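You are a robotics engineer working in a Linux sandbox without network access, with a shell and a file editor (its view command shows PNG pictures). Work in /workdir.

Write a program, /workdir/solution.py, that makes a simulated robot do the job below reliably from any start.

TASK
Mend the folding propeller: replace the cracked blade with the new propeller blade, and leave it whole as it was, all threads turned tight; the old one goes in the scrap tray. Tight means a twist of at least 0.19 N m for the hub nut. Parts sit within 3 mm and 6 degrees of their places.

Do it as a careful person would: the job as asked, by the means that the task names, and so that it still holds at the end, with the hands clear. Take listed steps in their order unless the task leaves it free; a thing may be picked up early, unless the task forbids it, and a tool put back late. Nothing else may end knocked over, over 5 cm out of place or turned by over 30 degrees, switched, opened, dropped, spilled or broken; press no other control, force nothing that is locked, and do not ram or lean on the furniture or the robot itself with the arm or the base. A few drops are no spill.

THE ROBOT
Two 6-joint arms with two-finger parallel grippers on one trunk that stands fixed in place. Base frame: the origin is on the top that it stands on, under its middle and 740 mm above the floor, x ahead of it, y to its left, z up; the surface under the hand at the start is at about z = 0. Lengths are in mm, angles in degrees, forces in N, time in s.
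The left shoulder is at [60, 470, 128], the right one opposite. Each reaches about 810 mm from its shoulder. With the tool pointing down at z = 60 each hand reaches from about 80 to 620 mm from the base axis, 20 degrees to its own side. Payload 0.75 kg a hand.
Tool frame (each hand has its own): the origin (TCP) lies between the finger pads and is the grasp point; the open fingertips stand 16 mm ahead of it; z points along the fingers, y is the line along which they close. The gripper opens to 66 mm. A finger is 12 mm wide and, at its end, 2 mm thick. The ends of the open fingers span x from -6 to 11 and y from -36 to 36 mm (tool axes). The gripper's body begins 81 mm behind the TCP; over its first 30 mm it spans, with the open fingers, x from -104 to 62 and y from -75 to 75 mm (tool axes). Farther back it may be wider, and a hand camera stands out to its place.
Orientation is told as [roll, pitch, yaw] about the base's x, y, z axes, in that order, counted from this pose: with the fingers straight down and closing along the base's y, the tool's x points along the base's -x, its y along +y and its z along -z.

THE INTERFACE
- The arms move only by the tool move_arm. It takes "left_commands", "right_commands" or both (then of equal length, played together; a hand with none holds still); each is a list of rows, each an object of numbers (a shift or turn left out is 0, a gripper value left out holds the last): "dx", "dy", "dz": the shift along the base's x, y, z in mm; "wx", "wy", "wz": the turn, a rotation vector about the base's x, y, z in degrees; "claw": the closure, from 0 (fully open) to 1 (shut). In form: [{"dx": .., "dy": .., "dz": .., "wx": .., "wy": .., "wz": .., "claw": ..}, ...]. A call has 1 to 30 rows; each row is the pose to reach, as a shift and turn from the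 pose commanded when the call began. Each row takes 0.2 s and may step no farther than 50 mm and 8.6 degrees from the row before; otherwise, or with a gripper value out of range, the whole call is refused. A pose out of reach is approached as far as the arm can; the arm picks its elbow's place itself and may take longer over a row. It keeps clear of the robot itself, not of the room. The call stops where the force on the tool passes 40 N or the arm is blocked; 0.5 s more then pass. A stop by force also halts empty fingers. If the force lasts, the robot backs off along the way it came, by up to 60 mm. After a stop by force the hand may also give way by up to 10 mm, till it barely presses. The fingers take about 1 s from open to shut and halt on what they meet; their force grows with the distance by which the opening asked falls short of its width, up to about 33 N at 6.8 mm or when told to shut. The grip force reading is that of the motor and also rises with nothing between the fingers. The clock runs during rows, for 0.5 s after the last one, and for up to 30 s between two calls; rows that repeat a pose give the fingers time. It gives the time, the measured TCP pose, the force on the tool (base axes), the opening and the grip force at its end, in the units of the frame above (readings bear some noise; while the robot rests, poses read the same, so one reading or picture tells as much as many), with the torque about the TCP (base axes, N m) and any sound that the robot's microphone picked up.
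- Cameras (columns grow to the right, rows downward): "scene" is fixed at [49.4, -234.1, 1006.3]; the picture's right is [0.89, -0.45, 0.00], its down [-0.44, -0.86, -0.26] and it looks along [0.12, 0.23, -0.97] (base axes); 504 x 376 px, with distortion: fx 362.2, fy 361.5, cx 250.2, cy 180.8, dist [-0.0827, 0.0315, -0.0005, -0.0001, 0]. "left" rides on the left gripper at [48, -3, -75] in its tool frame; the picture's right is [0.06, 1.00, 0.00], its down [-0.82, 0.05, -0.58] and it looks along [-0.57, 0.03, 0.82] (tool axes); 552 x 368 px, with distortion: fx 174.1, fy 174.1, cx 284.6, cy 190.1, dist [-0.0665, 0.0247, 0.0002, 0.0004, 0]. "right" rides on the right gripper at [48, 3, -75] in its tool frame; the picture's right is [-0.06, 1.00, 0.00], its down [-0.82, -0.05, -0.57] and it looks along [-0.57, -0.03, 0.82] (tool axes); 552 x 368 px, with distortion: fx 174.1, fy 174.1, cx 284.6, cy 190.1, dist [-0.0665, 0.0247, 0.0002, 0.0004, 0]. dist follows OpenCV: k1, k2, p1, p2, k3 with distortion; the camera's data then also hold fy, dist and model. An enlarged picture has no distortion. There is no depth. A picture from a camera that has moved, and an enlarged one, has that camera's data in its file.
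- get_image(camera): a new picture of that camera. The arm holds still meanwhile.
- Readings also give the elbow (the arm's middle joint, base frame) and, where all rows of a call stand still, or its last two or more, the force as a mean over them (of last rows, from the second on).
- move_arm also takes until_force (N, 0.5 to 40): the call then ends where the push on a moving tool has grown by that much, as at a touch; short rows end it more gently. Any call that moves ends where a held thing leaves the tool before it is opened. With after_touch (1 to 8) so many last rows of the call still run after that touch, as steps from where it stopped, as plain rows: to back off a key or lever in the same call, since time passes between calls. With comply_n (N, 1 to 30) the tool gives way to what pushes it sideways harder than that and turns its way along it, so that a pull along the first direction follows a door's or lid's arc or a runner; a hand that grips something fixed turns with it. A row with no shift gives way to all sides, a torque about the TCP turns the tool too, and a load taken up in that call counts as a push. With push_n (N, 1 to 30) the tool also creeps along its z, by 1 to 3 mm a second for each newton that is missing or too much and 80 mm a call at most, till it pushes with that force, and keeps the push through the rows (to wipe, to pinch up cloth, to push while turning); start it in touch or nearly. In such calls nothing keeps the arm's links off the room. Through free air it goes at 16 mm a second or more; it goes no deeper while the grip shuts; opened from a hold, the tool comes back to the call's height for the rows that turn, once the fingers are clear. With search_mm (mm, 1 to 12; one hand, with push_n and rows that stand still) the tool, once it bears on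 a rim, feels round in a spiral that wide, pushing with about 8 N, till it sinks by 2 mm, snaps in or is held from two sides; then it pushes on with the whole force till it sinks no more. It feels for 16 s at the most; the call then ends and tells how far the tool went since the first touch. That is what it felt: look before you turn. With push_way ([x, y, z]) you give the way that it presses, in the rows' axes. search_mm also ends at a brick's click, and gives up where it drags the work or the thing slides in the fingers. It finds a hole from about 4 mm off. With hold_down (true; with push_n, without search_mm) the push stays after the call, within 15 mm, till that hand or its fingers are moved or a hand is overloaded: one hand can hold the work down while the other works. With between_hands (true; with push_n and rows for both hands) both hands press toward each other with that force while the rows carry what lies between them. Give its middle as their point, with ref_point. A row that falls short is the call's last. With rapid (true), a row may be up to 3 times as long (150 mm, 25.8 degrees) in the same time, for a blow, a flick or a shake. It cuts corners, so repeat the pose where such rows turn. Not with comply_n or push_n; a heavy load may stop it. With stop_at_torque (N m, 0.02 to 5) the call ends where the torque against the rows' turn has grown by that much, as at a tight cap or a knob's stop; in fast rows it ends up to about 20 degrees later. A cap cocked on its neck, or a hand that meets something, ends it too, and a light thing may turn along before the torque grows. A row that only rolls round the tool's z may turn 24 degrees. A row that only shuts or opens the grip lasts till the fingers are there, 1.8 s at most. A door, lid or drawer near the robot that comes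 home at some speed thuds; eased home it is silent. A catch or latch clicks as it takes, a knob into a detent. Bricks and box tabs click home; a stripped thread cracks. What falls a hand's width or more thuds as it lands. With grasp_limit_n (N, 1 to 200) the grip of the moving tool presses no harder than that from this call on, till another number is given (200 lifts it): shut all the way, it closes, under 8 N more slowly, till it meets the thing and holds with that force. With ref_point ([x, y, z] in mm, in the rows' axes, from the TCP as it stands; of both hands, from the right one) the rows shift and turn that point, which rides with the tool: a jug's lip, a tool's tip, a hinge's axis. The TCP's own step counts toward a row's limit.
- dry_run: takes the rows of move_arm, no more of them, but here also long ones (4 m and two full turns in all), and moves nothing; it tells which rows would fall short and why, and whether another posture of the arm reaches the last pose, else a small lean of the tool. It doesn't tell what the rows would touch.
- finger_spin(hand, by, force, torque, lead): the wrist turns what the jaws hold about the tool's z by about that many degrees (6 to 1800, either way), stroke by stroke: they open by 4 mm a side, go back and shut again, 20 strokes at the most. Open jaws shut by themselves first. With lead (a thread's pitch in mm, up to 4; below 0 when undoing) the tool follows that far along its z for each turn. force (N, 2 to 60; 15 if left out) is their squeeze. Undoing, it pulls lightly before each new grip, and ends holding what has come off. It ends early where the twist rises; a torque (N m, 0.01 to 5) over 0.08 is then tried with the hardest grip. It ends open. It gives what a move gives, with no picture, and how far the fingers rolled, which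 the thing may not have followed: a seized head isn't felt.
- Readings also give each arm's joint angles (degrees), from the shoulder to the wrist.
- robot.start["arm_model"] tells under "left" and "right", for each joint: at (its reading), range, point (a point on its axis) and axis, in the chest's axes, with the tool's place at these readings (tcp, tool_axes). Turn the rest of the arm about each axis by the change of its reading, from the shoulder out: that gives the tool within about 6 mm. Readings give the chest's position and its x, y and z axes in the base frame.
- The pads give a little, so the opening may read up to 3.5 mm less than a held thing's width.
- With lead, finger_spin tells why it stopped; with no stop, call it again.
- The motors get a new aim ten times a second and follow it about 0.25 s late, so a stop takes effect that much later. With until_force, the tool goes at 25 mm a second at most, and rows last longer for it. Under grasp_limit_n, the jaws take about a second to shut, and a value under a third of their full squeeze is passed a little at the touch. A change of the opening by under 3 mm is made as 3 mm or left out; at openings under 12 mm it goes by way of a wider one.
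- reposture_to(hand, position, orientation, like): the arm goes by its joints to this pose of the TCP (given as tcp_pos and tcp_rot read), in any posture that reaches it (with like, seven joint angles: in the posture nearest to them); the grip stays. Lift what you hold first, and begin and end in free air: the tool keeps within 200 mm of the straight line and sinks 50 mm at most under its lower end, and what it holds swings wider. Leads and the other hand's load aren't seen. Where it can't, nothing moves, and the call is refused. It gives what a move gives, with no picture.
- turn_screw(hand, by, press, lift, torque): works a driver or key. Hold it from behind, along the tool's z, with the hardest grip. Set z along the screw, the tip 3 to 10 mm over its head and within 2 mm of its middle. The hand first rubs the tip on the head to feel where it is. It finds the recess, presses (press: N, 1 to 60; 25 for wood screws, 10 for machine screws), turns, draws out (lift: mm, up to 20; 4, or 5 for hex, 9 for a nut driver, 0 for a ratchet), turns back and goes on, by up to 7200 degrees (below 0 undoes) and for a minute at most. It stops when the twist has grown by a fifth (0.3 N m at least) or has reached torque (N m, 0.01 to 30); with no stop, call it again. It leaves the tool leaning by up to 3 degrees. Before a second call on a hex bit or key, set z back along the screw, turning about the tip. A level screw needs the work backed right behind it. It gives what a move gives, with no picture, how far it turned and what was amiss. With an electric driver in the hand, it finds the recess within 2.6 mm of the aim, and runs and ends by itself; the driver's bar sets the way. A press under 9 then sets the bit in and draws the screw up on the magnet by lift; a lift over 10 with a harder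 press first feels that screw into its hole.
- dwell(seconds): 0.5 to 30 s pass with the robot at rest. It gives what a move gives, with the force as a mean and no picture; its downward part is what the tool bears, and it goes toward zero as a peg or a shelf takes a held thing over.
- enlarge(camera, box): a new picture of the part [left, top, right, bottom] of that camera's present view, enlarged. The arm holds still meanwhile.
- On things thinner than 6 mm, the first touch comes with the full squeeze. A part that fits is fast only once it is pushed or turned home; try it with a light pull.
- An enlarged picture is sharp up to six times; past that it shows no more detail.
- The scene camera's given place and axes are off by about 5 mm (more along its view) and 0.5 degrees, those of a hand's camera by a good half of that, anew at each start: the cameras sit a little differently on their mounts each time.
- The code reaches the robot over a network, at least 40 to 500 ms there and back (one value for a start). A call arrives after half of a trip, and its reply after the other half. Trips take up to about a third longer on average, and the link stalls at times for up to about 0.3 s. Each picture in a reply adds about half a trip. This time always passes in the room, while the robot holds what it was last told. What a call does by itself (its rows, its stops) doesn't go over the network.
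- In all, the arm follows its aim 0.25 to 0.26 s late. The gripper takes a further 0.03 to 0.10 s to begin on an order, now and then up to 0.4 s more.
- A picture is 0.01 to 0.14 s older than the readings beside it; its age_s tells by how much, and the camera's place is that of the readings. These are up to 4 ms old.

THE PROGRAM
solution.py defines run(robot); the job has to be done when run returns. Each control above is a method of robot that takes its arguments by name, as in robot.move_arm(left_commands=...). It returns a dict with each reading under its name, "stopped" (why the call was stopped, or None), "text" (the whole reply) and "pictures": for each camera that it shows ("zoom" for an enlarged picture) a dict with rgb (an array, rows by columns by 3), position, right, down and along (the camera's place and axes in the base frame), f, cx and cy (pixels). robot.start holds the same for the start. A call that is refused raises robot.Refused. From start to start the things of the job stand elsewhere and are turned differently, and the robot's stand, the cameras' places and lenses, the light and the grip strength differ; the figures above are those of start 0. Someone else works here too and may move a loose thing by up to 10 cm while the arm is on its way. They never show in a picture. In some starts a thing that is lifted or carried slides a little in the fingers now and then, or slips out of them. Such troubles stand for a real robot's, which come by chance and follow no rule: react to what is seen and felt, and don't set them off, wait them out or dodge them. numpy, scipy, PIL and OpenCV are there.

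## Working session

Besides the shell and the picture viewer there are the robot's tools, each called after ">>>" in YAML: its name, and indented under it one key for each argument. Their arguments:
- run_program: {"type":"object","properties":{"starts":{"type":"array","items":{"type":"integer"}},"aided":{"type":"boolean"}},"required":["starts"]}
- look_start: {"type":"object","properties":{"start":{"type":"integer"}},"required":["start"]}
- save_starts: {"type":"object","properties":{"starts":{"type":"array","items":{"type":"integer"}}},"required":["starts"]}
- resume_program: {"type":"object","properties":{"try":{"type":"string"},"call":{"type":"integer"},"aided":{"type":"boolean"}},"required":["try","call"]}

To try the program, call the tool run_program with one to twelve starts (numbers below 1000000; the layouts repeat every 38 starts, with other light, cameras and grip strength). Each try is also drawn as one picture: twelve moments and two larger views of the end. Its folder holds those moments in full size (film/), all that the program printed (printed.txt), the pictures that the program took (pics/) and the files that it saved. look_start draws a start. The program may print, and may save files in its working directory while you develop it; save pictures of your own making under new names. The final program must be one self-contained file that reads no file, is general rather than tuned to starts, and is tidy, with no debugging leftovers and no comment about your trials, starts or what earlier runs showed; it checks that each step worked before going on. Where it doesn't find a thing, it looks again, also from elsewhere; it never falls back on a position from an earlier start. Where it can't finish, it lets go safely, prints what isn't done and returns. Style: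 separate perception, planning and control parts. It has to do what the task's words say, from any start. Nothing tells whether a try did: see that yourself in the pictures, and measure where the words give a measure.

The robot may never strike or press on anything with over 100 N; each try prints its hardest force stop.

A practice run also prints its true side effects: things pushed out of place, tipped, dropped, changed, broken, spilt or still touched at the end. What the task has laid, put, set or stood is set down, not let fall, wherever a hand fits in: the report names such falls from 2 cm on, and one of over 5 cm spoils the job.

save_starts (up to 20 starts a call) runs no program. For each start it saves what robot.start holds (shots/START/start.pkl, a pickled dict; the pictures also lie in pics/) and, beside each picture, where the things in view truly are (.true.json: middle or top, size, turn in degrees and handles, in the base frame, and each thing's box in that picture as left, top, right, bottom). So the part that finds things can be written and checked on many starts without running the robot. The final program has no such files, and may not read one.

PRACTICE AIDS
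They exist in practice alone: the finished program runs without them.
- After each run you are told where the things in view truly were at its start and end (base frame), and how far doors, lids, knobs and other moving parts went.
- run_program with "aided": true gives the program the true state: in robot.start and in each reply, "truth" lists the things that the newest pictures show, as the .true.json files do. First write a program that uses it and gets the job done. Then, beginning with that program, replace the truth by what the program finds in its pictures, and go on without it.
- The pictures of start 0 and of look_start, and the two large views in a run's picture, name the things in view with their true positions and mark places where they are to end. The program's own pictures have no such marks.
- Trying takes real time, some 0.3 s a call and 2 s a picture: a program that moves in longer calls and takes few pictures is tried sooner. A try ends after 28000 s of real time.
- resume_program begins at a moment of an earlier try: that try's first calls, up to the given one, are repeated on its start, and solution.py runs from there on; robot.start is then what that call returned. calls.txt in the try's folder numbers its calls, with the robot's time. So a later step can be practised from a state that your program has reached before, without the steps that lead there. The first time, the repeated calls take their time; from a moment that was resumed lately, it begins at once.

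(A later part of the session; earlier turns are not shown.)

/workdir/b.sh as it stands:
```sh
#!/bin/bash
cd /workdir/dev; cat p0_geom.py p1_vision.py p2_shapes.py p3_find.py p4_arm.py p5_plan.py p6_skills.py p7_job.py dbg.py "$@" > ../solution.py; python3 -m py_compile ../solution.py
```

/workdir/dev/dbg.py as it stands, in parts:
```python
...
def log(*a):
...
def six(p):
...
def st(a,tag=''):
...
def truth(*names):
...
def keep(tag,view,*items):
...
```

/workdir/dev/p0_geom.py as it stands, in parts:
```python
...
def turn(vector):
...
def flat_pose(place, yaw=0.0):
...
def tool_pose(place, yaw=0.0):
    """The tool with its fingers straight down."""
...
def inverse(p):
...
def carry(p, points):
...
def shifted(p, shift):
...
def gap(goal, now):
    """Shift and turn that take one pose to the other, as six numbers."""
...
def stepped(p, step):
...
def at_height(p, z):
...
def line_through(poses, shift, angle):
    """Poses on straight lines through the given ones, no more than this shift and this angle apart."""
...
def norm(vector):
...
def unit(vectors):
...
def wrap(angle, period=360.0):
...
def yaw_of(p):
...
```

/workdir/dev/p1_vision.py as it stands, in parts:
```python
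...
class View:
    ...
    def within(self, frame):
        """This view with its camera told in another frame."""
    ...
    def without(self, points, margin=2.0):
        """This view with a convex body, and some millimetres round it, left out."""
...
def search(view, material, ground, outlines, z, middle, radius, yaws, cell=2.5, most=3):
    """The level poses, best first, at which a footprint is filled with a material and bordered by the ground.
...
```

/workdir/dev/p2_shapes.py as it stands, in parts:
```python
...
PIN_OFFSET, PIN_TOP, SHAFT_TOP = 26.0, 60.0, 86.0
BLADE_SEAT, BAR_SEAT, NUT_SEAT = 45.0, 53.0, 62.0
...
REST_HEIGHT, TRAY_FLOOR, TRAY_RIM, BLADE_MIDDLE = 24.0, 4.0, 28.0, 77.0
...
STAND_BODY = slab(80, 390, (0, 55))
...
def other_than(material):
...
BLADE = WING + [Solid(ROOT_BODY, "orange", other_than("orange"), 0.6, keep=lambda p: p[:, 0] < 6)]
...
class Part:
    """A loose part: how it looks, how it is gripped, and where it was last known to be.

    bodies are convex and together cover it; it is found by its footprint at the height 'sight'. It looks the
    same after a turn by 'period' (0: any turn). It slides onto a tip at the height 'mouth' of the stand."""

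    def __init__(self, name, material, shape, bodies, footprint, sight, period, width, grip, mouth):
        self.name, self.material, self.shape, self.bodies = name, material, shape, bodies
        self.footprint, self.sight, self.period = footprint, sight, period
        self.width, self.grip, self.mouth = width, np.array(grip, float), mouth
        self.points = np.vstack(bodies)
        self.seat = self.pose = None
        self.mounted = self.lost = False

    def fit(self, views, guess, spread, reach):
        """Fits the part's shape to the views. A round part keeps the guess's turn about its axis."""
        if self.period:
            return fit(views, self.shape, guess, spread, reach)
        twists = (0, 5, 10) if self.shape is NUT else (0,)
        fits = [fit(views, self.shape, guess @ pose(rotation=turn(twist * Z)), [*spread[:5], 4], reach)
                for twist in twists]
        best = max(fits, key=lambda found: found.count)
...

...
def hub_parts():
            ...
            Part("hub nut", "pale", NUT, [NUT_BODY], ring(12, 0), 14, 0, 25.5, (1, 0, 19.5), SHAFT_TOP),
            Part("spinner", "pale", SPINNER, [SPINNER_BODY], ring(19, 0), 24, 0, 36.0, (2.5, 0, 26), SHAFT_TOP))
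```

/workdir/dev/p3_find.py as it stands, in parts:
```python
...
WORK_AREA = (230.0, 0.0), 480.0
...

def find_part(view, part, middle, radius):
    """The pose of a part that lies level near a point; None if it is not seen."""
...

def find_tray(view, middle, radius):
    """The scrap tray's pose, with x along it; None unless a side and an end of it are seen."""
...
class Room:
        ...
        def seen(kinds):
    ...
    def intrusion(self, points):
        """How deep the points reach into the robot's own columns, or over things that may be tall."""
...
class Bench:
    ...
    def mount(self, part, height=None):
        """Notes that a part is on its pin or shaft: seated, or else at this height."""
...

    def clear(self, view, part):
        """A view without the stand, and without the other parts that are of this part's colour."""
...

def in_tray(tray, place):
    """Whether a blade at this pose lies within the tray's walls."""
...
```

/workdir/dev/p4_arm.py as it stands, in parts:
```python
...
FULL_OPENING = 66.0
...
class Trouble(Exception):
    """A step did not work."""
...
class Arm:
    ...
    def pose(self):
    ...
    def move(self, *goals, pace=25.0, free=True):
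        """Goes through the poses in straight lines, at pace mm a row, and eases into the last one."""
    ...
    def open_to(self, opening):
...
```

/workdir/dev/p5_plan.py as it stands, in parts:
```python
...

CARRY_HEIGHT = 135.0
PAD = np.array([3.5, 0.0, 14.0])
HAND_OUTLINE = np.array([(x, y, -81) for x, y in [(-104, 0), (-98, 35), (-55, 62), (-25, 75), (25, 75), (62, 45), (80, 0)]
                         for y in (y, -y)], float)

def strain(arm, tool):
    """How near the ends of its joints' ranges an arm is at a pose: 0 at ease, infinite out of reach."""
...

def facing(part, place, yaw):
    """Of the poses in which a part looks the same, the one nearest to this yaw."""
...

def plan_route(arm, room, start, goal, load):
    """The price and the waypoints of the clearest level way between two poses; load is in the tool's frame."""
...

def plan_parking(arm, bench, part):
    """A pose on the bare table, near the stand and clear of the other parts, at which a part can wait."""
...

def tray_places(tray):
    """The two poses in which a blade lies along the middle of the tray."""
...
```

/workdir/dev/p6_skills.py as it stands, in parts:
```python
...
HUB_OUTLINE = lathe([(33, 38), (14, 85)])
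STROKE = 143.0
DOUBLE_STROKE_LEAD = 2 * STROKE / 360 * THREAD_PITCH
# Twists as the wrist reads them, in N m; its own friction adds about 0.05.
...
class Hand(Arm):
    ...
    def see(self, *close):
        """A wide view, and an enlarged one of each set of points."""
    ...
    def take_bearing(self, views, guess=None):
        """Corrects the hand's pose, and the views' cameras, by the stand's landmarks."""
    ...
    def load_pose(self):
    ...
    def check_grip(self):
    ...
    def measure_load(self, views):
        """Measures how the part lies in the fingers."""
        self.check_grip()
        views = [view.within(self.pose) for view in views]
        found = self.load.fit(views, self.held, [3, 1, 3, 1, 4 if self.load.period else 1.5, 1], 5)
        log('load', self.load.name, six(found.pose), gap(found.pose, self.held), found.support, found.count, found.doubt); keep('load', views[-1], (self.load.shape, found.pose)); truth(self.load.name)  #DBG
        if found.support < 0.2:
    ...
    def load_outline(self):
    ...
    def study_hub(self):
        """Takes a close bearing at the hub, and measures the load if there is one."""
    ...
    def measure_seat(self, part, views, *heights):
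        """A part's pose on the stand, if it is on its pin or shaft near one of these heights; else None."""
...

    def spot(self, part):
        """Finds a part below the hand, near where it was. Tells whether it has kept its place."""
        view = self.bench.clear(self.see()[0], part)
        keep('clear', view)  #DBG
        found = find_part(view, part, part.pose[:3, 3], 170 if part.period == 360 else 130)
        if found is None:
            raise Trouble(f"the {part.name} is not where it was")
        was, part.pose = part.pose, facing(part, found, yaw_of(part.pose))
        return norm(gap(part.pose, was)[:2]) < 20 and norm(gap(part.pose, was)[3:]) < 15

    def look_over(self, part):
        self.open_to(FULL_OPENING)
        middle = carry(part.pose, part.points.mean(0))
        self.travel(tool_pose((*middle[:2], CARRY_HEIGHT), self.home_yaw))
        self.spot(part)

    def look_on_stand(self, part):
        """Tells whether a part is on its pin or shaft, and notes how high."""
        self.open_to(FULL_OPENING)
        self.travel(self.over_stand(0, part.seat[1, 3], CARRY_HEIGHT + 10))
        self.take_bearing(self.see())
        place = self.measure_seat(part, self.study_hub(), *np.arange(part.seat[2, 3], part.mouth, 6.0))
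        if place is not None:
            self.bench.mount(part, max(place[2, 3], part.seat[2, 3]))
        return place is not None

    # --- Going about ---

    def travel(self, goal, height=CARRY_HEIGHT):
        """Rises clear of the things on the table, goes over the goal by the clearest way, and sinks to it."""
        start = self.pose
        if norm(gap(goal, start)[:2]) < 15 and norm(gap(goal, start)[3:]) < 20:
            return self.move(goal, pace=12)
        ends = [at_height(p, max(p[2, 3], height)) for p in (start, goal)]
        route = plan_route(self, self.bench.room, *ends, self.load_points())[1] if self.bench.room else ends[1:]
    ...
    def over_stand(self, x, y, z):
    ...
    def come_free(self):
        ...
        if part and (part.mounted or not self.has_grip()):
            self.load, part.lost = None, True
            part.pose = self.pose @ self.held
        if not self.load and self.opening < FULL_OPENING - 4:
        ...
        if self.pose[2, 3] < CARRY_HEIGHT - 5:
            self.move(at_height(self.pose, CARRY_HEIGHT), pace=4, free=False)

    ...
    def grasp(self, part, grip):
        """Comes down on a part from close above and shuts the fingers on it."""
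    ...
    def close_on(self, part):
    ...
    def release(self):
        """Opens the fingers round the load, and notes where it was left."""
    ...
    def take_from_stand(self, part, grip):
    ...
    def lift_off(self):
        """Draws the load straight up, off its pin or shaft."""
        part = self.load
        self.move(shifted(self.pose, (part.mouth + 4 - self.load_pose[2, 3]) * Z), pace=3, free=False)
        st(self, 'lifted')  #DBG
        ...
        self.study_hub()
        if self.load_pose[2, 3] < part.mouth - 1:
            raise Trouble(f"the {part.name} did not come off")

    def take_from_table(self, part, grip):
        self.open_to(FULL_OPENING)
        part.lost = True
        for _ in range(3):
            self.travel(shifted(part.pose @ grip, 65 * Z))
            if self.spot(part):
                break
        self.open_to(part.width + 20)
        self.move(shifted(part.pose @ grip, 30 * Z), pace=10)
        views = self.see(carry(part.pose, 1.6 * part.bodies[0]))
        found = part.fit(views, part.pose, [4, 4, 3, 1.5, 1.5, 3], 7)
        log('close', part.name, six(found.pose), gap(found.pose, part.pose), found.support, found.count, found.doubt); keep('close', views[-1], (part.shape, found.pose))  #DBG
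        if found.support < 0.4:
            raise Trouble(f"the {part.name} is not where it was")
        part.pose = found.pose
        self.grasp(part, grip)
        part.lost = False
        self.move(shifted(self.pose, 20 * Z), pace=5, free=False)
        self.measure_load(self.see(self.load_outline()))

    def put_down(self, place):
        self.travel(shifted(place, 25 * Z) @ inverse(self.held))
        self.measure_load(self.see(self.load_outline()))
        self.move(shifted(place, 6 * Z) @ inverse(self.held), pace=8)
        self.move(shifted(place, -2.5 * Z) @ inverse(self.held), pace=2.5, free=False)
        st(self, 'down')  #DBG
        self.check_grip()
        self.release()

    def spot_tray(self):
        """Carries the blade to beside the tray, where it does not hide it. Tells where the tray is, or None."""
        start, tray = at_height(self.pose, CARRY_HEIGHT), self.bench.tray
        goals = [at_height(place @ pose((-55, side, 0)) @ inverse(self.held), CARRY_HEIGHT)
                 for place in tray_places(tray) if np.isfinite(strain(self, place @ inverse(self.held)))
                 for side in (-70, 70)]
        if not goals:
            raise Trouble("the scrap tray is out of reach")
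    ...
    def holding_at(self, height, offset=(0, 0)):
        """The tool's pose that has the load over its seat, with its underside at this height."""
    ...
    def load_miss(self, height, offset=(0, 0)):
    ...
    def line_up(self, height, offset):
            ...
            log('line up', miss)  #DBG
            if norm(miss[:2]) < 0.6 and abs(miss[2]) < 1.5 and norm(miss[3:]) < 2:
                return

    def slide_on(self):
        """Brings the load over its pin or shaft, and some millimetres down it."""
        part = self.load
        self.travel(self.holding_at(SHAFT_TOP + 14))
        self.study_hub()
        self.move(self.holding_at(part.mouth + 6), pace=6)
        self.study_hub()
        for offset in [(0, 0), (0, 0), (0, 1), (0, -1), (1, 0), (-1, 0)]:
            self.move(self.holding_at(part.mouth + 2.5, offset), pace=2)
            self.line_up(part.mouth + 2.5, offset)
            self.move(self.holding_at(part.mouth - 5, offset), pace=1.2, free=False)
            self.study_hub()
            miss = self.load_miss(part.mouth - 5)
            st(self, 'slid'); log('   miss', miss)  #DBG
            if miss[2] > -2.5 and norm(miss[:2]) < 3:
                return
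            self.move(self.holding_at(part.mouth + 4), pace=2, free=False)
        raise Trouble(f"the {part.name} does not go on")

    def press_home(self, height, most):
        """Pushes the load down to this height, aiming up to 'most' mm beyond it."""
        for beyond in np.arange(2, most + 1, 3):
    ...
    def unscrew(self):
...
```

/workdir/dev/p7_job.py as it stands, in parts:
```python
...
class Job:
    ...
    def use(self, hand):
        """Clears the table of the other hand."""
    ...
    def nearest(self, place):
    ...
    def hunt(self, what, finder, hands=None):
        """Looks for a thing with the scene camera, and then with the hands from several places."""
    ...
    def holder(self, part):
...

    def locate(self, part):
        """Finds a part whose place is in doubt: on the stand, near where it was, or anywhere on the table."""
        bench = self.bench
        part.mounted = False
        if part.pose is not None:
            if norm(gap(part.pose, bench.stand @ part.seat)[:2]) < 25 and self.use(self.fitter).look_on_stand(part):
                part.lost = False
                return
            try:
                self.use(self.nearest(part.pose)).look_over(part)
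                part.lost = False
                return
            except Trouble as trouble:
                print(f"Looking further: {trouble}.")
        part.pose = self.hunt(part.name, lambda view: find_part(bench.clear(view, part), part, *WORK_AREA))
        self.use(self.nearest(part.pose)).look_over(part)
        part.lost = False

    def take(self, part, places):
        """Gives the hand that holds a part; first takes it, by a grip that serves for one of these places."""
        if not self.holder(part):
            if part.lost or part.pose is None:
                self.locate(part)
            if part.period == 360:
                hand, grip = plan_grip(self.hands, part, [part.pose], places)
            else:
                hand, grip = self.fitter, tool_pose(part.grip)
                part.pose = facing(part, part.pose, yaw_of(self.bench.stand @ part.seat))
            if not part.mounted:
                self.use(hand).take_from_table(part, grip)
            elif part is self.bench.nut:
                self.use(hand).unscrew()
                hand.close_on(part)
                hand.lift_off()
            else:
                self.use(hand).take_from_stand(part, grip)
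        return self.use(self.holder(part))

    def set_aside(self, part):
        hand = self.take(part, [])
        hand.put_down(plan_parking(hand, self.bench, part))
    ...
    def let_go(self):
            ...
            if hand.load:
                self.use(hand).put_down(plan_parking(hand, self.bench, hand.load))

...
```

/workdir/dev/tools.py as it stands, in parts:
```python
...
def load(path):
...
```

```bash
cd /workdir; for s in 0 1 3 5 6 7 9 10 28 33 34; do echo == $s; awk '/===== fit the new/{f=1} f' runs/021_start$s/log.txt | grep -E "=====|line up|   miss" | cut -c1-70 | awk '{printf "%s | ", $0} /=====/{print ""}' | sed 's/line up/L/g; s/   miss/M/g; s/  */ /g' | cut -c1-700; done
```

```text
== 0
#162 ===== fit the new blade 236.40 | 
#218 L [ 0.15 -0.22 -0.76 -0.9 -0.33 0.12] | #221 M [ 0.25 -0.22 1.23 -0.71 -0.14 0.07] | #222 M [-0.23 0.04 -0.38 0.4 0.2 -0.17] | #227 ===== fit the clamp bar 326.50 | 
#258 L [-0.9 -0.08 0.23 0.64 0.4 0.29] | #266 L [0.57 0.76 1.87 0.21 0.18 0.04] | #274 L [ 0.72 -1.57 0.74 0.29 0.2 -0.07] | #282 L [-0.92 -0.1 -0.18 0.45 0.57 -0.38] | #285 M [ 0.08 0. 1.18 0.34 -0.19 -0.23] | #286 M [-0. 0.01 0.56 -0.08 -0.03 -0.05] | #291 ===== start the hub nut 388.20 | 
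#318 L [ 0.35 0.07 -0.17 0.2 -0.27 -0.06] | #321 M [ 0.57 0.85 0.18 0.77 -0.27 -0.1 ] | #322 M [ 0.18 0.43 -0.6 0.06 0.12 0.34] | #327 ===== turn the hub nut tight 423.20 | 
#396 ===== press the spinner on 532.90 | 
#422 L [ 0.25 -0.38 -0.15 0.04 -0.26 -0.19] | #425 M [ 0.04 0.45 1.7 0.1 -0.27 0.22] | #426 M [ 0.01 -0.33 -1.2 -0.11 0.2 -0.25] | #427 M [ 0.17 -0.03 -0.04 -0.41 -0. 0.03] | #432 ===== end 566.50 | 
== 1
#162 ===== fit the new blade 236.70 | 
#200 L [ 0.09 0.59 -0.58 -1.18 -0.54 -0.06] | #203 M [ 0.03 -0.03 4.47 1.16 -0.28 -0.54] | #204 M [-0.2 0.31 -0.85 0.17 -0.16 -0.24] | #209 ===== fit the clamp bar 301.30 | 
#241 L [-0.57 1.3 -0.08 -0.71 -0.45 -0.2 ] | #249 L [ 0.56 -0.23 0.23 0.04 -1.33 0.14] | #254 L [-0.07 0.29 -0.51 -0.21 -1.22 0.1 ] | #257 M [ 0.63 -1.65 -4.42 0.34 -1.26 -0.03] | #267 L [ 0.8 -1.24 -0.49 -0.72 -2.03 0.16] | #275 L [-0.23 1.28 -1.47 -0.07 0.41 -0.13] | #283 L [ 0.45 1.27 -2.62 0.18 0.2 0.44] | #288 L [-0.04 -0.65 0.63 -0.22 0.68 -0.19] | #291 M [ 1. 0.18 0.58 0.2 -0.21 0.37] | #292 M [ 0.11 0.56 -0.92 0.65 -0.2 -0.38] | #297 ===== start the hub nut 376.30 | 
#324 L [ 0.1 -0.14 -1.08 -1.11 -0.12 -0.14] | #327 M [-0. -0.01 -0.35 -0.72 -0.03 0.18] | #328 M [-0.33 0.11 -0.96 0.04 -0.07 -0.4 ] | #333 ===== turn the hub nut tight 412.60 | 
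#411 ===== press the spinner on 534.80 | 
== 3
#157 ===== fit the new blade 247.90 | 
#193 L [ 0.09 1.7 -2.47 0.13 -0.3 -0.07] | #201 L [-0.86 0.27 0.3 0.13 0.22 -0.28] | #207 L [ 0.02 0.18 0.05 0.19 -0.18 -0.18] | #210 M [ 0.06 -0.45 6.49 -0.41 -0.43 0.08] | #211 M [-0.09 0.33 0.4 -0.24 0.17 0.15] | #216 ===== fit the clamp bar 320.10 | 
#243 L [-0.22 0.4 0.46 0.2 -0.11 0.1 ] | #246 M [-0.12 0.35 1.48 0.34 -0.09 -0.01] | #247 M [-0.06 -0.08 0.39 0.38 0.19 -0.37] | #252 ===== start the hub nut 358.80 | 
#284 L [-0.63 0.73 -0.34 0.84 0.33 -0.07] | #291 L [-0.24 0.18 0.16 0.51 0.3 -0.28] | #294 M [ 0.77 -1. 0.75 -0.1 -0.02 -0.13] | #295 M [ 0.16 -1.04 -1.39 -0.01 0.12 -0.03] | #296 M [ 0.13 -0.8 -1. 0.19 0.14 0.05] | #301 ===== turn the hub nut tight 408.30 | 
#373 ===== press the spinner on 532.00 | 
#404 L [-0.09 -0.04 -1.11 0.01 0.31 0.15] | #407 M [-0.71 -1.25 2.53 0.49 0.21 0.12] | #408 M [ 0.22 0.16 -0.4 0.17 0.03 -0. ] | #409 M [ 0.16 -0.04 0.51 0.27 0.14 0.08] | #414 ===== end 574.80 | 
== 5
#156 ===== fit the new blade 243.40 | 
#191 L [ 0.7 -1.93 0.23 0.24 -1.63 -0.85] | #194 L [ 0.48 0.58 0.59 3.69 -0.23 -1.06] | #202 L [-0.06 0.63 -1.82 2.1 -0.22 -0.24] | #210 L [ 0.52 0.66 0.72 -0.15 -0.83 0.23] | #213 M [-0.07 -0.19 3.06 0.17 -0.25 0.4 ] | #214 M [-0.03 -0.39 -1.12 0.16 0.05 0.11] | #219 ===== fit the clamp bar 322.30 | 
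#257 L [ 0.1 0.52 0.67 0.66 -0.04 0.34] | #260 M [ 0.27 -0.79 0.78 0.26 0.14 -0.02] | #261 M [ 0.46 -0.36 0.88 0.15 -0.11 -0.19] | #266 ===== start the hub nut 372.00 | 
#292 L [ 0.11 -0.63 -1.55 -0.26 -0.13 0. ] | #300 L [-0. -0.59 0.78 -0.3 0.01 -0.19] | #303 M [-0.05 -0.22 1.27 0.31 -0.31 0.35] | #304 M [-0.05 -0.51 -1.13 0.19 0.2 0.17] | #309 ===== turn the hub nut tight 416.30 | 
#408 ===== press the spinner on 564.70 | 
#441 L [ 0.06 -0.93 0.55 -0.62 -0.5 -0.09] | #447 L [ 0.12 0.5 0.27 -0.18 -0.49 0.09] | #450 M [ 0.64 0.08 -0.27 0.28 -0.18 -0.06] | #451 M [ 0.74 0.24 -1.11 0.07 0.14 -0.15] | #452 M [ 0.37 -0.01 -0.33 0.17 0.04 -0.07] | #457 ===== end 614.10 | 
== 6
#156 ===== fit the new blade 269.20 | 
#190 L [ 0.14 0.08 -1.01 2.68 -0.33 -0.07] | #198 L [ 0.01 -2.44 0.26 -0.37 0.28 -0.2 ] | #202 L [-0.11 0.71 0.76 2.13 -0.38 -0.07] | #210 L [ 1.74 -0.25 0.58 -0.46 -1.43 0.04] | #213 M [ 0.23 0.5 4.2 0.59 0.35 -0.9 ] | #214 M [-0.1 0.23 -1.09 0.37 0.14 0.09] | #219 ===== fit the clamp bar 358.80 | 
#251 L [-0.51 -0.24 -1.71 0.74 -0.05 -0.11] | #259 L [-2.09 0.83 0.13 0.57 0.35 0.03] | #267 L [-0.28 0.34 0.23 0.22 0.24 0.45] | #270 M [-0.34 1.12 -3.64 0.85 -0.01 -0.37] | #279 L [ 0.1 -0.31 -0.24 0.22 0.14 -0.11] | #282 M [ 0.03 0.49 1.75 0.14 0.09 -0.01] | #283 M [ 0.3 0.68 0.8 0.07 -0.37 0. ] | #288 ===== start the hub nut 437.70 | 
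#315 L [ 0.06 -0.44 0.28 0.36 -0.27 -0.08] | #318 M [-0.28 -0.11 0.75 0.26 0.12 -0.05] | #319 M [-0.38 -0.42 -1. 0.26 0.3 0.19] | #324 ===== turn the hub nut tight 482.40 | 
#406 ===== press the spinner on 631.30 | 
#440 L [ 0.79 0.83 -1.13 0.7 0.59 0.07] | #446 L [ 0.34 -0.25 0.42 -0.01 0.33 -0.26] | #449 M [-0.15 -1.69 2.09 0.67 -0.34 0.3 ] | #450 M [-0.06 -1.05 -3.51 0.47 0.13 0.24] | #451 M [0.02 1.8 2.24 0.78 0.33 0.06] | #452 M [-0.03 0.76 3.64 0.48 0.22 0.16] | #457 ===== end 692.00 | 
== 7
#159 ===== fit the new blade 249.60 | 
#190 L [ 0.26 -0.33 -0.07 -0.26 -0.42 -0. ] | #193 M [ 0.06 0.36 -2.71 -0.22 0.2 -0.11] | #203 L [-0.27 0.05 -0.74 2.43 -0.93 -0.12] | #211 L [-0.94 -0.25 0.85 0.42 0.52 -0.02] | #219 L [ 0.09 1.14 -0.07 0.85 -0.11 0.18] | #227 L [ 0.07 -3.14 1.22 -0.53 0.69 -0.14] | #230 M [-0.04 1.23 -1.03 -3.56 0.01 -0.11] | #231 M [-0.14 0.43 -0.49 0.24 0.41 0.06] | #236 ===== fit the clamp bar 343.00 | 
#269 L [ 0.61 0.35 -0.02 -0.02 0.3 -0.07] | #272 L [-0.48 -0.17 -0.21 0.43 0.39 0.01] | #275 M [ 0.2 -0.52 2.63 -0.56 0.15 -0.05] | #276 M [-0.22 0.17 0.29 0.07 -0.08 -0.05] | #281 ===== start the hub nut 392.00 | 
== 9
#157 ===== fit the new blade 247.60 | 
#192 L [-0.38 -1.83 -1.8 -0.53 1.37 0.15] | #200 L [-0.26 0.55 -1.77 0.59 -0.07 0.47] | #208 L [-0. 0.84 0.84 0.86 -0.18 -0.08] | #216 L [ 0.45 0.09 0.05 0.67 -0.41 -0.45] | #219 M [ 0.74 0.85 -2.53 0.87 -0.48 0.16] | #227 L [-0.65 0.12 -1.2 -1.06 0.59 0.4 ] | #235 L [-1.41 2.36 -0.01 -0.52 0.98 -0.06] | #243 L [-0.05 0.52 0.05 -0.5 -0.8 0.16] | #246 M [ 0.44 0.07 0.87 0.16 -0.48 -0.12] | #247 M [ 0.23 0.08 0.62 0.16 0.01 -0.09] | #252 ===== fit the clamp bar 355.30 | 
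#275 L [-0.31 0.03 0.83 -0.22 -0.48 0.14] | #278 M [-0.42 0.47 -2.23 0.31 -0.05 0.15] | #279 M [ 0.41 0.23 0.29 0.02 0.52 -0.24] | #284 ===== start the hub nut 392.70 | 
#314 L [-0.1 -1.84 -0.53 -0.79 -0.31 -0.05] | #322 L [-0.63 -0.13 -0.4 -0.12 -0.1 0.14] | #329 L [-0.29 -0.39 -0.81 -0.48 -0.24 -0.15] | #332 M [-0.09 0.22 0.16 0.54 0.23 0.13] | #333 M [-0.04 -0.45 -0.87 0.15 0.12 0.03] | #338 ===== turn the hub nut tight 447.40 | 
#412 ===== press the spinner on 574.60 | 
#444 L [ 0.56 -1.13 0.75 -0.11 -0.19 0.12] | #452 L [-0.07 -0.97 -0.1 -0.45 -0.15 -0.11] | #457 L [ 0.17 0.08 0.02 -0.11 -0.21 -0.04] | #460 M [ 0.26 -2.43 3.05 -0.09 -0.05 -0.03] | #461 M [ 0.15 -3.33 -5.7 -0.39 0.04 -0.02] | #462 M [-0.12 -0.58 -1.93 0.71 0.25 -0.1 ] | #476 L [ 1.01 -0.91 0.69 0.74 -0.23 0.11] | #484 L [ 0.05 0.12 -0.32 0.71 0.1 -0.2 ] | #487 M [ 0.21 -0.45 2.23 -0.24 -0.18 0.16] | #488 M [-0.18 -0.56 0.08 -0.34 0. 0.13] | #489 M [-0.11 -0.33 0.05 0.46 0.28 -0.19] | #490 M [-0.11 -0.21 0.36 0.56 0.19 0.08] | #491 M [ 0.09 -0.6 1.17 0.66 0.28 -0.09] | #496 ===== end 662.90 | 
== 10
#160 ===== fit the new blade 253.30 | 
#194 L [-0.3 -0.44 0.14 -0.56 -0.08 -0.15] | #197 M [ 0.47 0.78 -2.23 0.13 -0.19 -0.16] | #198 M [-0.01 0.18 -0.03 0.24 0.08 -0.02] | #203 ===== fit the clamp bar 311.40 | 
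#234 L [ 0.34 -0.16 -0.61 -0.47 -1.26 -0.02] | #237 M [-0.62 -0.39 3.86 -0.12 -0.03 0.34] | #238 M [-0.11 -0.63 0.93 -0.27 0.45 -0.38] | #243 ===== start the hub nut 363.00 | 
#271 L [ 0.47 0.21 -0.35 -0.16 0.03 -0.19] | #274 M [ 0.36 0.88 2.74 0.39 -0.51 0.11] | #275 M [ 0.05 0.2 -0.75 -0.17 0.15 0.21] | #280 ===== turn the hub nut tight 403.00 | 
#347 ===== press the spinner on 516.80 | 
#371 L [ 0.69 0.4 -0.78 -0.15 0.14 -0.18] | #379 L [-0.17 -0.46 -1.2 -0.32 0.7 0.27] | #382 M [-1.14 0.3 1.55 -0.36 0.07 -0.4 ] | #383 M [-0.33 -0.58 0.35 -0.56 0.06 -0.01] | #384 M [ 0.26 -0.87 1.55 -0.59 0.46 -0.1 ] | #389 ===== end 559.80 | 
== 28
#154 ===== fit the new blade 220.20 | 
#188 L [ 0.08 -0.14 -0.48 0.63 -0.27 0.34] | #191 M [ 0.22 -0.33 2.73 0.39 -0.22 0.14] | #192 M [ 0.38 -0.3 0.12 0.17 0.05 -0.16] | #197 ===== fit the clamp bar 273.60 | 
#224 L [-0.03 0.32 -0.06 0.15 0.25 -0.3 ] | #227 M [-0.21 -0.77 2.14 -0.07 0.02 -0.14] | #228 M [ 0.34 -0.38 0.68 0.02 0.02 0.15] | #233 ===== start the hub nut 308.50 | 
#264 L [-0.22 0.32 0.49 -0.96 0.03 0.09] | #267 M [ 0.71 -0.85 -1.5 -0.27 -0.19 -0.04] | #268 M [ 0.11 -0.59 -1.2 -0.25 -0.27 0.08] | #273 ===== turn the hub nut tight 346.30 | 
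#351 ===== press the spinner on 465.90 | 
#380 L [-0.17 1.04 -1.94 0.38 0.35 0.12] | #388 L [-0.59 0.46 -1.05 0.4 0.42 -0.09] | #396 L [-1.05 -0.69 -1.4 -0.27 0.46 -0.1 ] | #404 L [ 0.16 0.92 -1.18 0.25 0.32 -0.14] | #407 M [ 0.25 -0.02 1.54 -0.13 -0.32 0.04] | #408 M [ 0.22 0.14 -0.9 0.06 -0.03 -0.01] | #409 M [ 0.52 -0.01 0.55 0.28 0.15 0.05] | #414 ===== end 519.10 | 
== 33
#154 ===== fit the new blade 223.00 | 
#188 L [-1.07 -0.87 1.96 -0.34 0.86 0.15] | #196 L [ 0.96 -0.46 1.4 -0.41 0.32 0.25] | #204 L [ 0.67 0.63 -3.91 -0.35 0.33 0.01] | #212 L [ 0.12 0.52 -0.63 -0.21 0.78 -0.33] | #215 M [ 0.41 -0.39 5.47 0.03 -0.96 -0.02] | #216 M [ 0.44 0.21 -0.2 0.18 -0.45 0.07] | #221 ===== fit the clamp bar 298.60 | 
#262 L [-0.04 0.07 0.41 -0.21 -0.12 0.07] | #265 M [ 0.23 -0.4 2.3 0.14 0.18 -0. ] | #266 M [-0.12 -0.77 0.73 -0.17 -0.06 0.07] | #271 ===== start the hub nut 358.50 | 
#306 L [ 0.14 0.88 0.47 0.06 -0.18 -0.02] | #314 L [ 0.4 0.04 -0.55 0.02 -0.3 -0.28] | #317 M [-0.46 0.41 -1.06 0.19 0.09 0.2 ] | #318 M [ 0.51 0.52 -1.45 0.1 0.07 -0.27] | #319 M [ 0.55 -0.3 -0.52 -0.62 -0.13 0.4 ] | #324 ===== turn the hub nut tight 406.50 | 
#393 ===== press the spinner on 515.40 | 
#422 L [-0.36 0.3 0.27 -0.01 -0.27 0.03] | #425 M [ 0.09 0.9 1.84 -0.93 0.26 -0.02] | #426 M [ 0.35 0.28 -0.76 -0.35 0.43 0.01] | #427 M [-0.17 -1.02 -0.4 -0.44 0.04 -0.08] | #428 M [ 0.23 -0.16 0.49 -0.54 0.03 0.01] | #433 ===== end 554.90 | 
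== 34
#157 ===== fit the new blade 266.60 | 
#191 L [ 1.13 -1.56 4.13 -0.23 -0.21 -0. ] | #199 L [ 0.4 -0.89 0.88 0.4 -0.21 -0.17] | #207 L [ 0.53 3.35 0.7 1.32 -0.41 -0.15] | #215 L [-0.39 1.59 -3.67 1.65 -0.37 -0.18] | #218 M [ 0.32 -0.21 3.1 -0.88 -0.37 -0.51] | #219 M [ 0.76 -0.68 0.29 -0.17 0.22 0.14] | #224 ===== fit the clamp bar 349.80 | 
#253 L [-0.57 -0.42 -0.23 -0.29 0.34 0.15] | #258 L [ 0.05 -0.38 -0.45 -0.53 0.2 0.37] | #261 M [ 0.27 -0.44 1.97 -0.46 0.24 -0.09] | #262 M [ 0.23 -0.54 1.19 -0.16 0.15 -0.13] | #267 ===== start the hub nut 406.00 | 
#294 L [-0.03 0.45 -0.86 0.35 -0.03 -0.07] | #297 M [0.46 0.28 3.02 0.27 0.04 0.01] | #298 M [-0.16 0.02 -0.36 -0.13 -0.03 0.24] | #303 ===== turn the hub nut tight 447.20 | 
#371 ===== press the spinner on 568.70 | 
#402 L [-0.83 -0.5 0.6 -0.8 0.99 0.04] | #409 L [-0.3 -0.32 -0.53 -0.2 0.6 0.2 ] | #412 M [ 1.65 0.46 0.79 -0.21 -0.44 -0.21] | #413 M [ 1.69 -0.25 -3.32 -0.47 0.08 0.27] | #414 M [ 1.53 -1.33 -2.72 -0.87 0.2 0.09] | #415 M [-0.27 -1.68 4.95 -0.28 0.18 -0.21] | #420 ===== end 623.60 | 
```

```bash
cd /workdir/dev; python3 - <<'E'
import re
def sub(f,a,b,n=1):
    s=open(f).read(); assert s.count(a)>=1,(f,a); assert n==0 or s.count(a)==n,(f,a,s.count(a)); open(f,'w').write(s.replace(a,b))
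# ---- p2
sub('p2_shapes.py','''    bodies are convex and together cover it; it is found by its footprint at the height 'sight'. It looks the
    same after a turn by 'period' (0: any turn). It slides onto a tip at the height 'mouth' of the stand."""

    def __init__(self, name, material, shape, bodies, footprint, sight, period, width, grip, mouth):
        self.name, self.material, self.shape, self.bodies = name, material, shape, bodies
        self.footprint, self.sight, self.period = footprint, sight, period
        self.width, self.grip, self.mouth = width, np.array(grip, float), mouth
        self.points = np.vstack(bodies)
        self.seat = self.pose = None
        self.mounted = self.lost = False
''','''    bodies are convex and together cover it; it is found by its footprint at the height 'sight'. It looks the
    same after a turn by 'period' (0: any turn). It goes onto a pin or shaft that ends at the height 'tip'; its
    hole meets that end with its underside at the height 'mouth'."""

    def __init__(self, name, material, shape, bodies, footprint, sight, period, width, grip, tip, recess=0.0):
        self.name, self.material, self.shape, self.bodies = name, material, shape, bodies
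        self.footprint, self.sight, self.period = footprint, sight, period
        self.width, self.grip, self.tip, self.mouth = width, np.array(grip, float), tip, tip - recess
        self.points, self.is_blade = np.vstack(bodies), shape is BLADE
        self.seat = self.pose = None
        self.mounted = self.lost = self.fallen = False
''')
sub('p2_shapes.py','''(2.5, 0, 26), SHAFT_TOP))''','''(2.5, 0, 26), SHAFT_TOP, 18))''')
# ---- p3
s=open('p3_find.py').read()
a=s.index('def find_part('); b=s.index('def find_tray(')
s=s[:a]+'''def find_part(view, part, middle, radius, askew=False):
    """The pose of a part near a point; None if it is not seen. askew: it may lie on anything, and not level."""
    levels, ground = [TRAY_FLOOR, REST_HEIGHT] if part.is_blade else [0.0], "table wood red"
    spread, reach = [8, 8, 4, 1, 1, 5], 8
    if askew:
        levels, ground = [TRAY_FLOOR, REST_HEIGHT, BAR_SEAT], other_than(part.material)
        spread, reach = [10, 10, 15, 10, 15, 6], 12
    yaws, cell = np.arange(0, part.period or 1, 4.0), 2.5 if part.period else 1.5
    guesses = [(score, shifted(place, -part.sight * Z)) for z in levels for score, place in
               search(view, part.material, ground, [part.footprint], z + part.sight, middle, radius, yaws, cell)]
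    guesses.sort(key=lambda guess: -guess[0])
    log('find', part.name, [round(g[0], 2) for g in guesses])  #DBG
    guesses = [guess for score, guess in guesses[:4] if score > max(0.3, 0.75 * guesses[0][0])]
    if part.is_blade:
        guesses += [guess @ flat_pose((2 * BLADE_MIDDLE, 0, 0), 180) for guess in guesses]
    fits = [part.fit([view], guess, spread, reach) for guess in guesses]
    for f in fits: log('   fit', six(f.pose), f.support, f.count)  #DBG
    fits = [found for found in fits if found.support > 0.4]
    return max(fits, key=lambda found: found.support * found.count).pose if fits else None


'''+s[b:]
a=s.index('    def clear(self, view, part):'); b=s.index('def in_tray(')
s=s[:a]+'''    def others(self, part):
        return [other for other in self.parts if other is not part and other.pose is not None]

    def space(self, points, part):
        """How far it is from each point to the nearest thing on the table, this part aside."""
        space = self.room.space(points)
        for other in self.others(part):
            spans = points[:, None, :2] - carry(other.pose, other.footprint)[:, :2]
            space = np.minimum(space, np.linalg.norm(spans, axis=-1).min(1))
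        return space

    def find(self, view, part, middle, radius, askew=False):
        """A part's pose in a view, leaving out the other parts of its colour and, unless askew, the stand."""
        for other in self.others(part):
            if other.material == part.material:
                view = view.without(carry(other.pose, other.points), 4)
        if not askew:
            view = view.without(carry(self.stand, STAND_BODY), 0)
        found = find_part(view, part, middle, radius, askew)
        keep('find', view, *([] if found is None else [(part.shape, found)])); truth(part.name.split()[-1])  #DBG
        return found


'''+s[b:]
open('p3_find.py','w').write(s)
# ---- p5
s=open('p5_plan.py').read()
a=s.index('def facing('); b=s.index('def plan_route(')
s=s[:a]+'''def effort(arm, tool):
    """The strain at a pose and above it."""
    return (strain(arm, tool) + strain(arm, at_height(tool, CARRY_HEIGHT))) / 2


def within_reach(arm, tool):
    """The pose itself or, near the end of the arm's reach, that pose with the fingers leaning outward."""
    axis = unit(np.cross(tool[:3, 3] - arm.chain.shoulder, Z))
    for lean in range(0, 31, 3):
        leaning = stepped(tool, np.r_[0, 0, 0, lean * axis])
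        joints = arm.chain.reach(leaning)
        if joints is not None and joints[2] > 18:
            return leaning
    return tool


def facing(part, place, yaw):
    """Of the poses in which a part looks the same, the one nearest to this yaw."""
    twist = yaw - yaw_of(place)
    return place @ flat_pose((0, 0, 0), twist - (wrap(twist, part.period) if part.period else 0))


def grips(part):
    """The tool's poses on a part, each with a price. A blade may be taken from either end, and at a slant."""
    upright = tool_pose(part.grip)
    if not part.is_blade:
        return [(0.0, upright)]
    return [(flip / 180 + slant / 5, upright @ pose(PAD, turn(flip * Z) @ turn(-slant * Y)) @ pose(-PAD))
            for flip in (0, 180) for slant in (0, 8, 15)]


def crowding(bench, part, tool):
    """How much room the hand and its open fingers lack round a part on the table."""
    feet = np.array([(0, side * (part.width / 2 + out), 16) for side in (-1, 1) for out in (14, 26)])
    lack = np.maximum(10 - bench.space(carry(tool, feet), part), 0).sum()
    return lack + bench.room.intrusion(carry(tool, HAND_OUTLINE)) / 4


def plan_grip(arms, bench, part, places):
    """The arm and the grip that take a part most easily, and can bring it to one of the places if any can.

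    Also gives the part's pose as that grip counts it. Of equally good arms, the first is chosen."""
    options = []
    for rank, arm in enumerate(arms):
        yaw = yaw_of(bench.stand) + arm.home_yaw
        for twist in (0,) if part.mounted or part.is_blade else (0, 45, -45, 90, -90, 180):
            start = facing(part, part.pose, yaw + twist)
            for price, grip in grips(part):
                price += 0 if part.is_blade else 3 * rank + abs(twist) / 15
                price += effort(arm, start @ grip) + (0 if part.mounted else crowding(bench, part, start @ grip))
                price += min([1000] + [effort(arm, facing(part, place, yaw) @ grip) for place in places])
                options.append((price, arm, grip, start))
    price, arm, grip, start = min(options, key=lambda option: option[0])
    log('grip', part.name, arm.side, six(grip), six(start), price)  #DBG
    if np.isinf(price):
        raise Trouble(f"no hand can reach the {part.name}")
    return arm, grip, start


'''+s[b:]
a=s.index('def plan_parking('); b=s.index('def tray_places(')
s=s[:a]+'''def plan_parking(arm, taker, bench):
    """A pose for an arm's load on the bare table: near the stand, clear of the rest, and easy for the taker to reach."""
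    part, grip = arm.load, inverse(arm.held)
    yaw = yaw_of(tool_pose((0, 0, 0), arm.home_yaw) @ arm.held)
    spine = np.outer(np.linspace(*np.sort(part.points[:, 0])[[0, -1]] + (13, -13), 7), X)
    parked = [other.pose[:2, 3] for other in bench.others(part) if not other.mounted]
    options = []
    for x in (*range(-150, -80, 15), *range(90, 220, 15)):
        for y in range(-240, 241, 20):
            place = bench.stand @ flat_pose((x, y, 0), yaw)
            space = bench.space(carry(place, spine), part).min()
            if space > 35 and all(norm(place[:2, 3] - other) > 78 for other in parked):
                swept = np.vstack([carry(tool, HAND_OUTLINE) for tool in line_through([arm.pose, place @ grip], 20, 8)])
                stretch = max(norm(gap(place, pose(taker.chain.shoulder))[:2]) - EASY_REACH, 0)
                price = np.hypot(x, y) / 20 + max(48 - space, 0) / 2 + stretch / 10 + bench.room.intrusion(swept)
                options.append((price, place))
    options = [(price + effort(arm, place @ grip), place) for price, place in options]
    price, place = min(options, key=lambda option: option[0], default=(np.inf, None))
    if np.isinf(price):
        raise Trouble(f"there is no room to put the {part.name} down")
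    log('parking', part.name, six(inverse(bench.stand) @ place), six(place)[:2], price)  #DBG
    return place


'''+s[b:]
s=s.replace('''CARRY_HEIGHT = 135.0
''','''CARRY_HEIGHT, EASY_REACH = 135.0, 440.0
''')
s=s.replace('''HAND_OUTLINE = np.array([(x, y, -81) for x, y in [(-104, 0), (-98, 35), (-55, 62), (-25, 75), (25, 75), (62, 45), (80, 0)]
                         for y in (y, -y)], float)''','''HAND_OUTLINE = np.array([(x, side * y, -81.0) for side in (1, -1) for x, y in
                         [(-104, 0), (-98, 35), (-55, 62), (-25, 75), (25, 75), (62, 45), (80, 0)]])''')
open('p5_plan.py','w').write(s)
# ---- p6
f='p6_skills.py'
sub(f,'''        """Measures how the part lies in the fingers."""
        self.check_grip()
        views = [view.within(self.pose) for view in views]
        found = self.load.fit(views, self.held, [3, 1, 3, 1, 4 if self.load.period else 1.5, 1], 5)
''','''        """Measures how the part lies in the fingers. A turn in them counts only where it is plainly seen."""
        self.check_grip()
        views = [view.within(self.pose) for view in views]
        found = self.load.fit(views, self.held, [3, 1, 3, 1, 4 if self.load.period else 1.5, 1], 5)
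        if found.doubt[4] > max(0.45, abs(gap(found.pose, self.held)[4]) / 5):
            log('   unsure', gap(found.pose, self.held), found.support, found.doubt[4])  #DBG
            found = self.load.fit(views, self.held, [3, 1, 3, 0.3, 0.3, 0.3], 5)
''')
s=open(f).read()
a=s.index('    def spot(self, part):'); b=s.index('    # --- Going about ---')
s=s[:a]+'''    def spot(self, part):
        """Finds a part below the hand, near where it was. Tells whether it has kept its place."""
        part.lost = True
        found = self.bench.find(self.see()[0], part, part.pose[:3, 3], 170 if part.is_blade else 130, part.fallen)
        if found is None:
            raise Trouble(f"the {part.name} is not where it was")
        was, part.pose, part.lost = part.pose, facing(part, found, yaw_of(part.pose)), False
        return norm(gap(part.pose, was)[:2]) < 20 and norm(gap(part.pose, was)[3:]) < 15

    def look_over(self, part):
        self.open_to(FULL_OPENING)
        middle = carry(part.pose, part.points.mean(0))
        self.travel(within_reach(self, tool_pose((*middle[:2], CARRY_HEIGHT + 20), self.home_yaw)))
        self.spot(part)

    def look_on_stand(self, part):
        """Tells whether a part is on its pin or shaft, and notes how high."""
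        self.open_to(FULL_OPENING)
        self.travel(within_reach(self, self.over_stand(0, part.seat[1, 3], CARRY_HEIGHT + 10)))
        self.take_bearing(self.see())
        views = self.study_hub()
        place = self.measure_seat(part, views, *np.arange(part.seat[2, 3], part.mouth, 6.0))
        if place is None or place[2, 3] > part.mouth:
            return False
        if part.period:
            miss = gap(part.fit(views, place, [4, 4, 8, 8, 8, 4], 10).pose, self.bench.stand @ part.seat)
            log('on stand', miss)  #DBG
            if norm(miss[:2]) > 2.5 or norm(miss[3:]) > 4:
                return False
        self.bench.mount(part, max(place[2, 3], part.seat[2, 3]))
        return True

'''+s[b:]
a=s.index('    def take_from_table('); b=s.index('    def spot_tray(')
s=s[:a]+'''    def take_from_table(self, part, grip):
        """Takes a loose part, unless it turns out to lie elsewhere; then it only notes the new place."""
        self.open_to(FULL_OPENING)
        self.travel(shifted(part.pose @ grip, 65 * Z))
        if not self.spot(part):
            return
        part.lost = True
        self.open_to(part.width + 20)
        self.move(shifted(part.pose @ grip, 30 * Z), pace=10)
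        views = self.see(carry(part.pose, 1.6 * part.bodies[0]))
        found = part.fit(views, part.pose, [5, 5, 6, 6, 6, 4] if part.fallen else [4, 4, 3, 1.5, 1.5, 3], 7)
        log('close', part.name, six(found.pose), gap(found.pose, part.pose), found.support, found.count, found.doubt); keep('close', views[-1], (part.shape, found.pose))  #DBG
        if found.support < 0.4:
            raise Trouble(f"the {part.name} is not where it was")
        part.pose = found.pose
        self.grasp(part, grip)
        part.lost = part.fallen = False
        self.move(shifted(self.pose, 20 * Z), pace=5, free=False)
        self.measure_load(self.see(self.load_outline()))

    def can_bring(self, places):
        return any(np.isfinite(strain(self, place @ inverse(self.held))) for place in places)

    def put_down(self, place):
        """Lowers the load till it, or else the fingertips, rest on what is under this pose."""
        self.travel(shifted(place, 25 * Z) @ inverse(self.held))
        self.measure_load(self.see(self.load_outline()))
        goal = place @ inverse(self.held)
        goal = shifted(goal, max(place[2, 3] - carry(goal, FINGERTIPS)[:, 2].min(), 0) * Z)
        self.move(shifted(goal, 6 * Z), pace=8)
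        self.move(shifted(goal, -2.5 * Z), pace=2.5, free=False)
        st(self, 'down')  #DBG
        self.check_grip()
        self.release()

'''+s[b:]
open(f,'w').write(s)
sub(f,'''        ends = [at_height(p, max(p[2, 3], height)) for p in (start, goal)]''','''        ends = [within_reach(self, at_height(p, max(p[2, 3], height))) for p in (start, goal)]''')
sub(f,'''            self.load, part.lost = None, True
''','''            self.load, part.lost, part.fallen = None, True, True
''')
sub(f,'''            self.move(at_height(self.pose, CARRY_HEIGHT), pace=4, free=False)''','''            self.move(within_reach(self, at_height(self.pose, CARRY_HEIGHT)), pace=4, free=False)''')
sub(f,'''(part.mouth + 4 - self.load_pose[2, 3]) * Z)''','''(part.tip + 4 - self.load_pose[2, 3]) * Z)''')
sub(f,'''        if self.load_pose[2, 3] < part.mouth - 1:''','''        if self.load_pose[2, 3] < part.tip - 1:''')
sub(f,'''                 for place in tray_places(tray) if np.isfinite(strain(self, place @ inverse(self.held)))
                 for side in (-70, 70)]''','''                 for place in tray_places(tray) if self.can_bring([place]) for side in (-70, 70)]''')
sub(f,'''            if norm(miss[:2]) < 0.6 and abs(miss[2]) < 1.5 and norm(miss[3:]) < 2:''','''            if norm(miss[:2]) < (0.9 if self.load.is_blade else 0.6) and abs(miss[2]) < 2 and norm(miss[3:]) < 2:''')
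s=open(f).read()
a=s.index('    def slide_on('); b=s.index('    def press_home(')
s=s[:a]+'''    def slide_on(self):
        """Brings the load over its pin or shaft, and some millimetres down it."""
        part = self.load
        self.travel(self.holding_at(SHAFT_TOP + 14))
        self.study_hub()
        for height in np.arange(part.mouth + 6, SHAFT_TOP + 8, 14.0)[:2][::-1]:
            self.move(self.holding_at(height), pace=6)
            self.study_hub()
        for offset in [(0, 0), (0, 0), (0, 1), (0, -1), (1, 0), (-1, 0)]:
            self.move(self.holding_at(part.mouth + 3, offset), pace=2)
            self.line_up(part.mouth + 3, offset)
            self.move(self.holding_at(part.mouth - 5.5, offset), pace=1.2, free=False)
            self.study_hub()
            miss = self.load_miss(part.mouth)
            st(self, 'slid'); log('   miss', miss)  #DBG
            if miss[2] > 2.2 and norm(miss[:2]) < 3:
                return
            self.move(self.holding_at(part.mouth + 4), pace=2, free=False)
        raise Trouble(f"the {part.name} does not go on")

'''+s[b:]
s=s.replace('''STROKE = 143.0
''','''FINGERTIPS = np.array([(-1.2, 0, 16), (9.0, 0, 16)])
STROKE = 143.0
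''')
open(f,'w').write(s)
# ---- p7
f='p7_job.py'
s=open(f).read()
a=s.index('    def locate('); b=s.index('    def find_tray(')
s=s[:a]+'''    def locate(self, part):
        """Finds a part whose place is in doubt: on its seat, near where it was, or anywhere on the table."""
        bench = self.bench
        part.mounted = False
        if part.pose is not None:
            if norm(gap(part.pose, bench.stand @ part.seat)[:2]) < 25:
                part.lost = part.fallen = not self.use(self.fitter).look_on_stand(part)
                if part.mounted:
                    return
            try:
                return self.use(self.nearest(part.pose)).look_over(part)
            except Trouble as trouble:
                print(f"Looking further: {trouble}.")
        part.pose = self.hunt(part.name, lambda view: bench.find(view, part, *WORK_AREA))
        self.use(self.nearest(part.pose)).look_over(part)

    def pick_up(self, part, places):
        bench = self.bench
        if part.lost or part.pose is None:
            self.locate(part)
        hands = sorted(self.hands, key=lambda hand: hand is not self.fitter)
        hand, grip, part.pose = plan_grip(hands, bench, part, places)
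        part.seat = facing(part, part.seat, hand.home_yaw)
        self.use(hand)
        if not part.mounted:
            hand.take_from_table(part, grip)
        elif part is bench.nut:
            hand.unscrew()
            hand.close_on(part)
            hand.lift_off()
        else:
            hand.take_from_stand(part, grip)

    def take(self, part, places=()):
        """Gives a hand that holds a part and can bring it to one of the places.

        Where the hand that reaches the part cannot, it sets the part down for the other one."""
        for _ in range(6):
            hand = self.holder(part)
            if hand is None:
                self.pick_up(part, places)
            elif not places or hand.can_bring([facing(part, place, hand.home_yaw) for place in places]):
                return self.use(hand)
            else:
                other = next(other for other in self.hands if other is not hand)
                self.use(hand).put_down(plan_parking(hand, other, self.bench))
        raise Trouble(f"no hand has got the {part.name}")

    def set_aside(self, part):
        hand = self.take(part)
        hand.put_down(plan_parking(hand, self.fitter, self.bench))

'''+s[b:]
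s=s.replace('plan_parking(hand, self.bench, hand.load)','plan_parking(hand, hand, self.bench)')
open(f,'w').write(s)
E
cd ..; ./b.sh; grep -n "period == 360\|period != 360\|\.clear(" dev/p*.py
```

```text
(no output)
```

```bash
cd /workdir; grep -h " grip " runs/021_*/log.txt | cut -c1-100 | sort -k3,4 | awk '{print}' | head -50
```

```text
#125 grip cracked blade right [  13.5   -0.    17.5    0.     0.  -180. ] 1.62
#126 grip cracked blade right [  15.48   -0.     17.85    0.     -8.   -180.  ] 2.64
#127 grip cracked blade right [  13.5   -0.    17.5    0.     0.  -180. ] 1.00
#127 grip cracked blade right [  13.5   -0.    17.5    0.     0.  -180. ] 1.00
#128 grip cracked blade right [  13.5   -0.    17.5    0.     0.  -180. ] 1.00
#128 grip cracked blade right [  13.5   -0.    17.5    0.     0.  -180. ] 1.00
#129 grip cracked blade right [  13.5   -0.    17.5    0.     0.  -180. ] 1.00
#129 grip cracked blade right [  13.5   -0.    17.5    0.     0.  -180. ] 1.00
#130 grip cracked blade right [  13.5   -0.    17.5    0.     0.  -180. ] 1.00
#130 grip cracked blade right [  13.5   -0.    17.5    0.     0.  -180. ] 1.00
#130 grip cracked blade right [  13.5   -0.    17.5    0.     0.  -180. ] 1.00
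#136 grip cracked blade right [  13.5   -0.    17.5    0.     0.  -180. ] 1.00
#157 grip cracked blade right [  13.5   -0.    17.5    0.     0.  -180. ] 1.00
#159 grip new blade left [ 16.76   0.    17.93   0.   -15.     0.  ] 3.16
#159 grip new blade left [20.5  0.  17.5  0.   0.   0. ] 0.00
#161 grip new blade left [20.5  0.  17.5  0.   0.   0. ] 0.15
#162 grip new blade left [18.52  0.   17.85  0.   -8.    0.  ] 2.62
#162 grip new blade left [20.5  0.  17.5  0.   0.   0. ] 0.00
#162 grip new blade left [20.5  0.  17.5  0.   0.   0. ] 0.00
#163 grip new blade left [20.5  0.  17.5  0.   0.   0. ] 0.15
#164 grip new blade left [20.5  0.  17.5  0.   0.   0. ] 0.44
#165 grip new blade left [ 16.76   0.    17.93   0.   -15.     0.  ] 3.11
#167 grip new blade left [ 16.76   0.    17.93   0.   -15.     0.  ] 3.79
#168 grip new blade left [20.5  0.  17.5  0.   0.   0. ] 0.12
#189 grip new blade left [ 16.76   0.    17.93   0.   -15.     0.  ] 3.68
```

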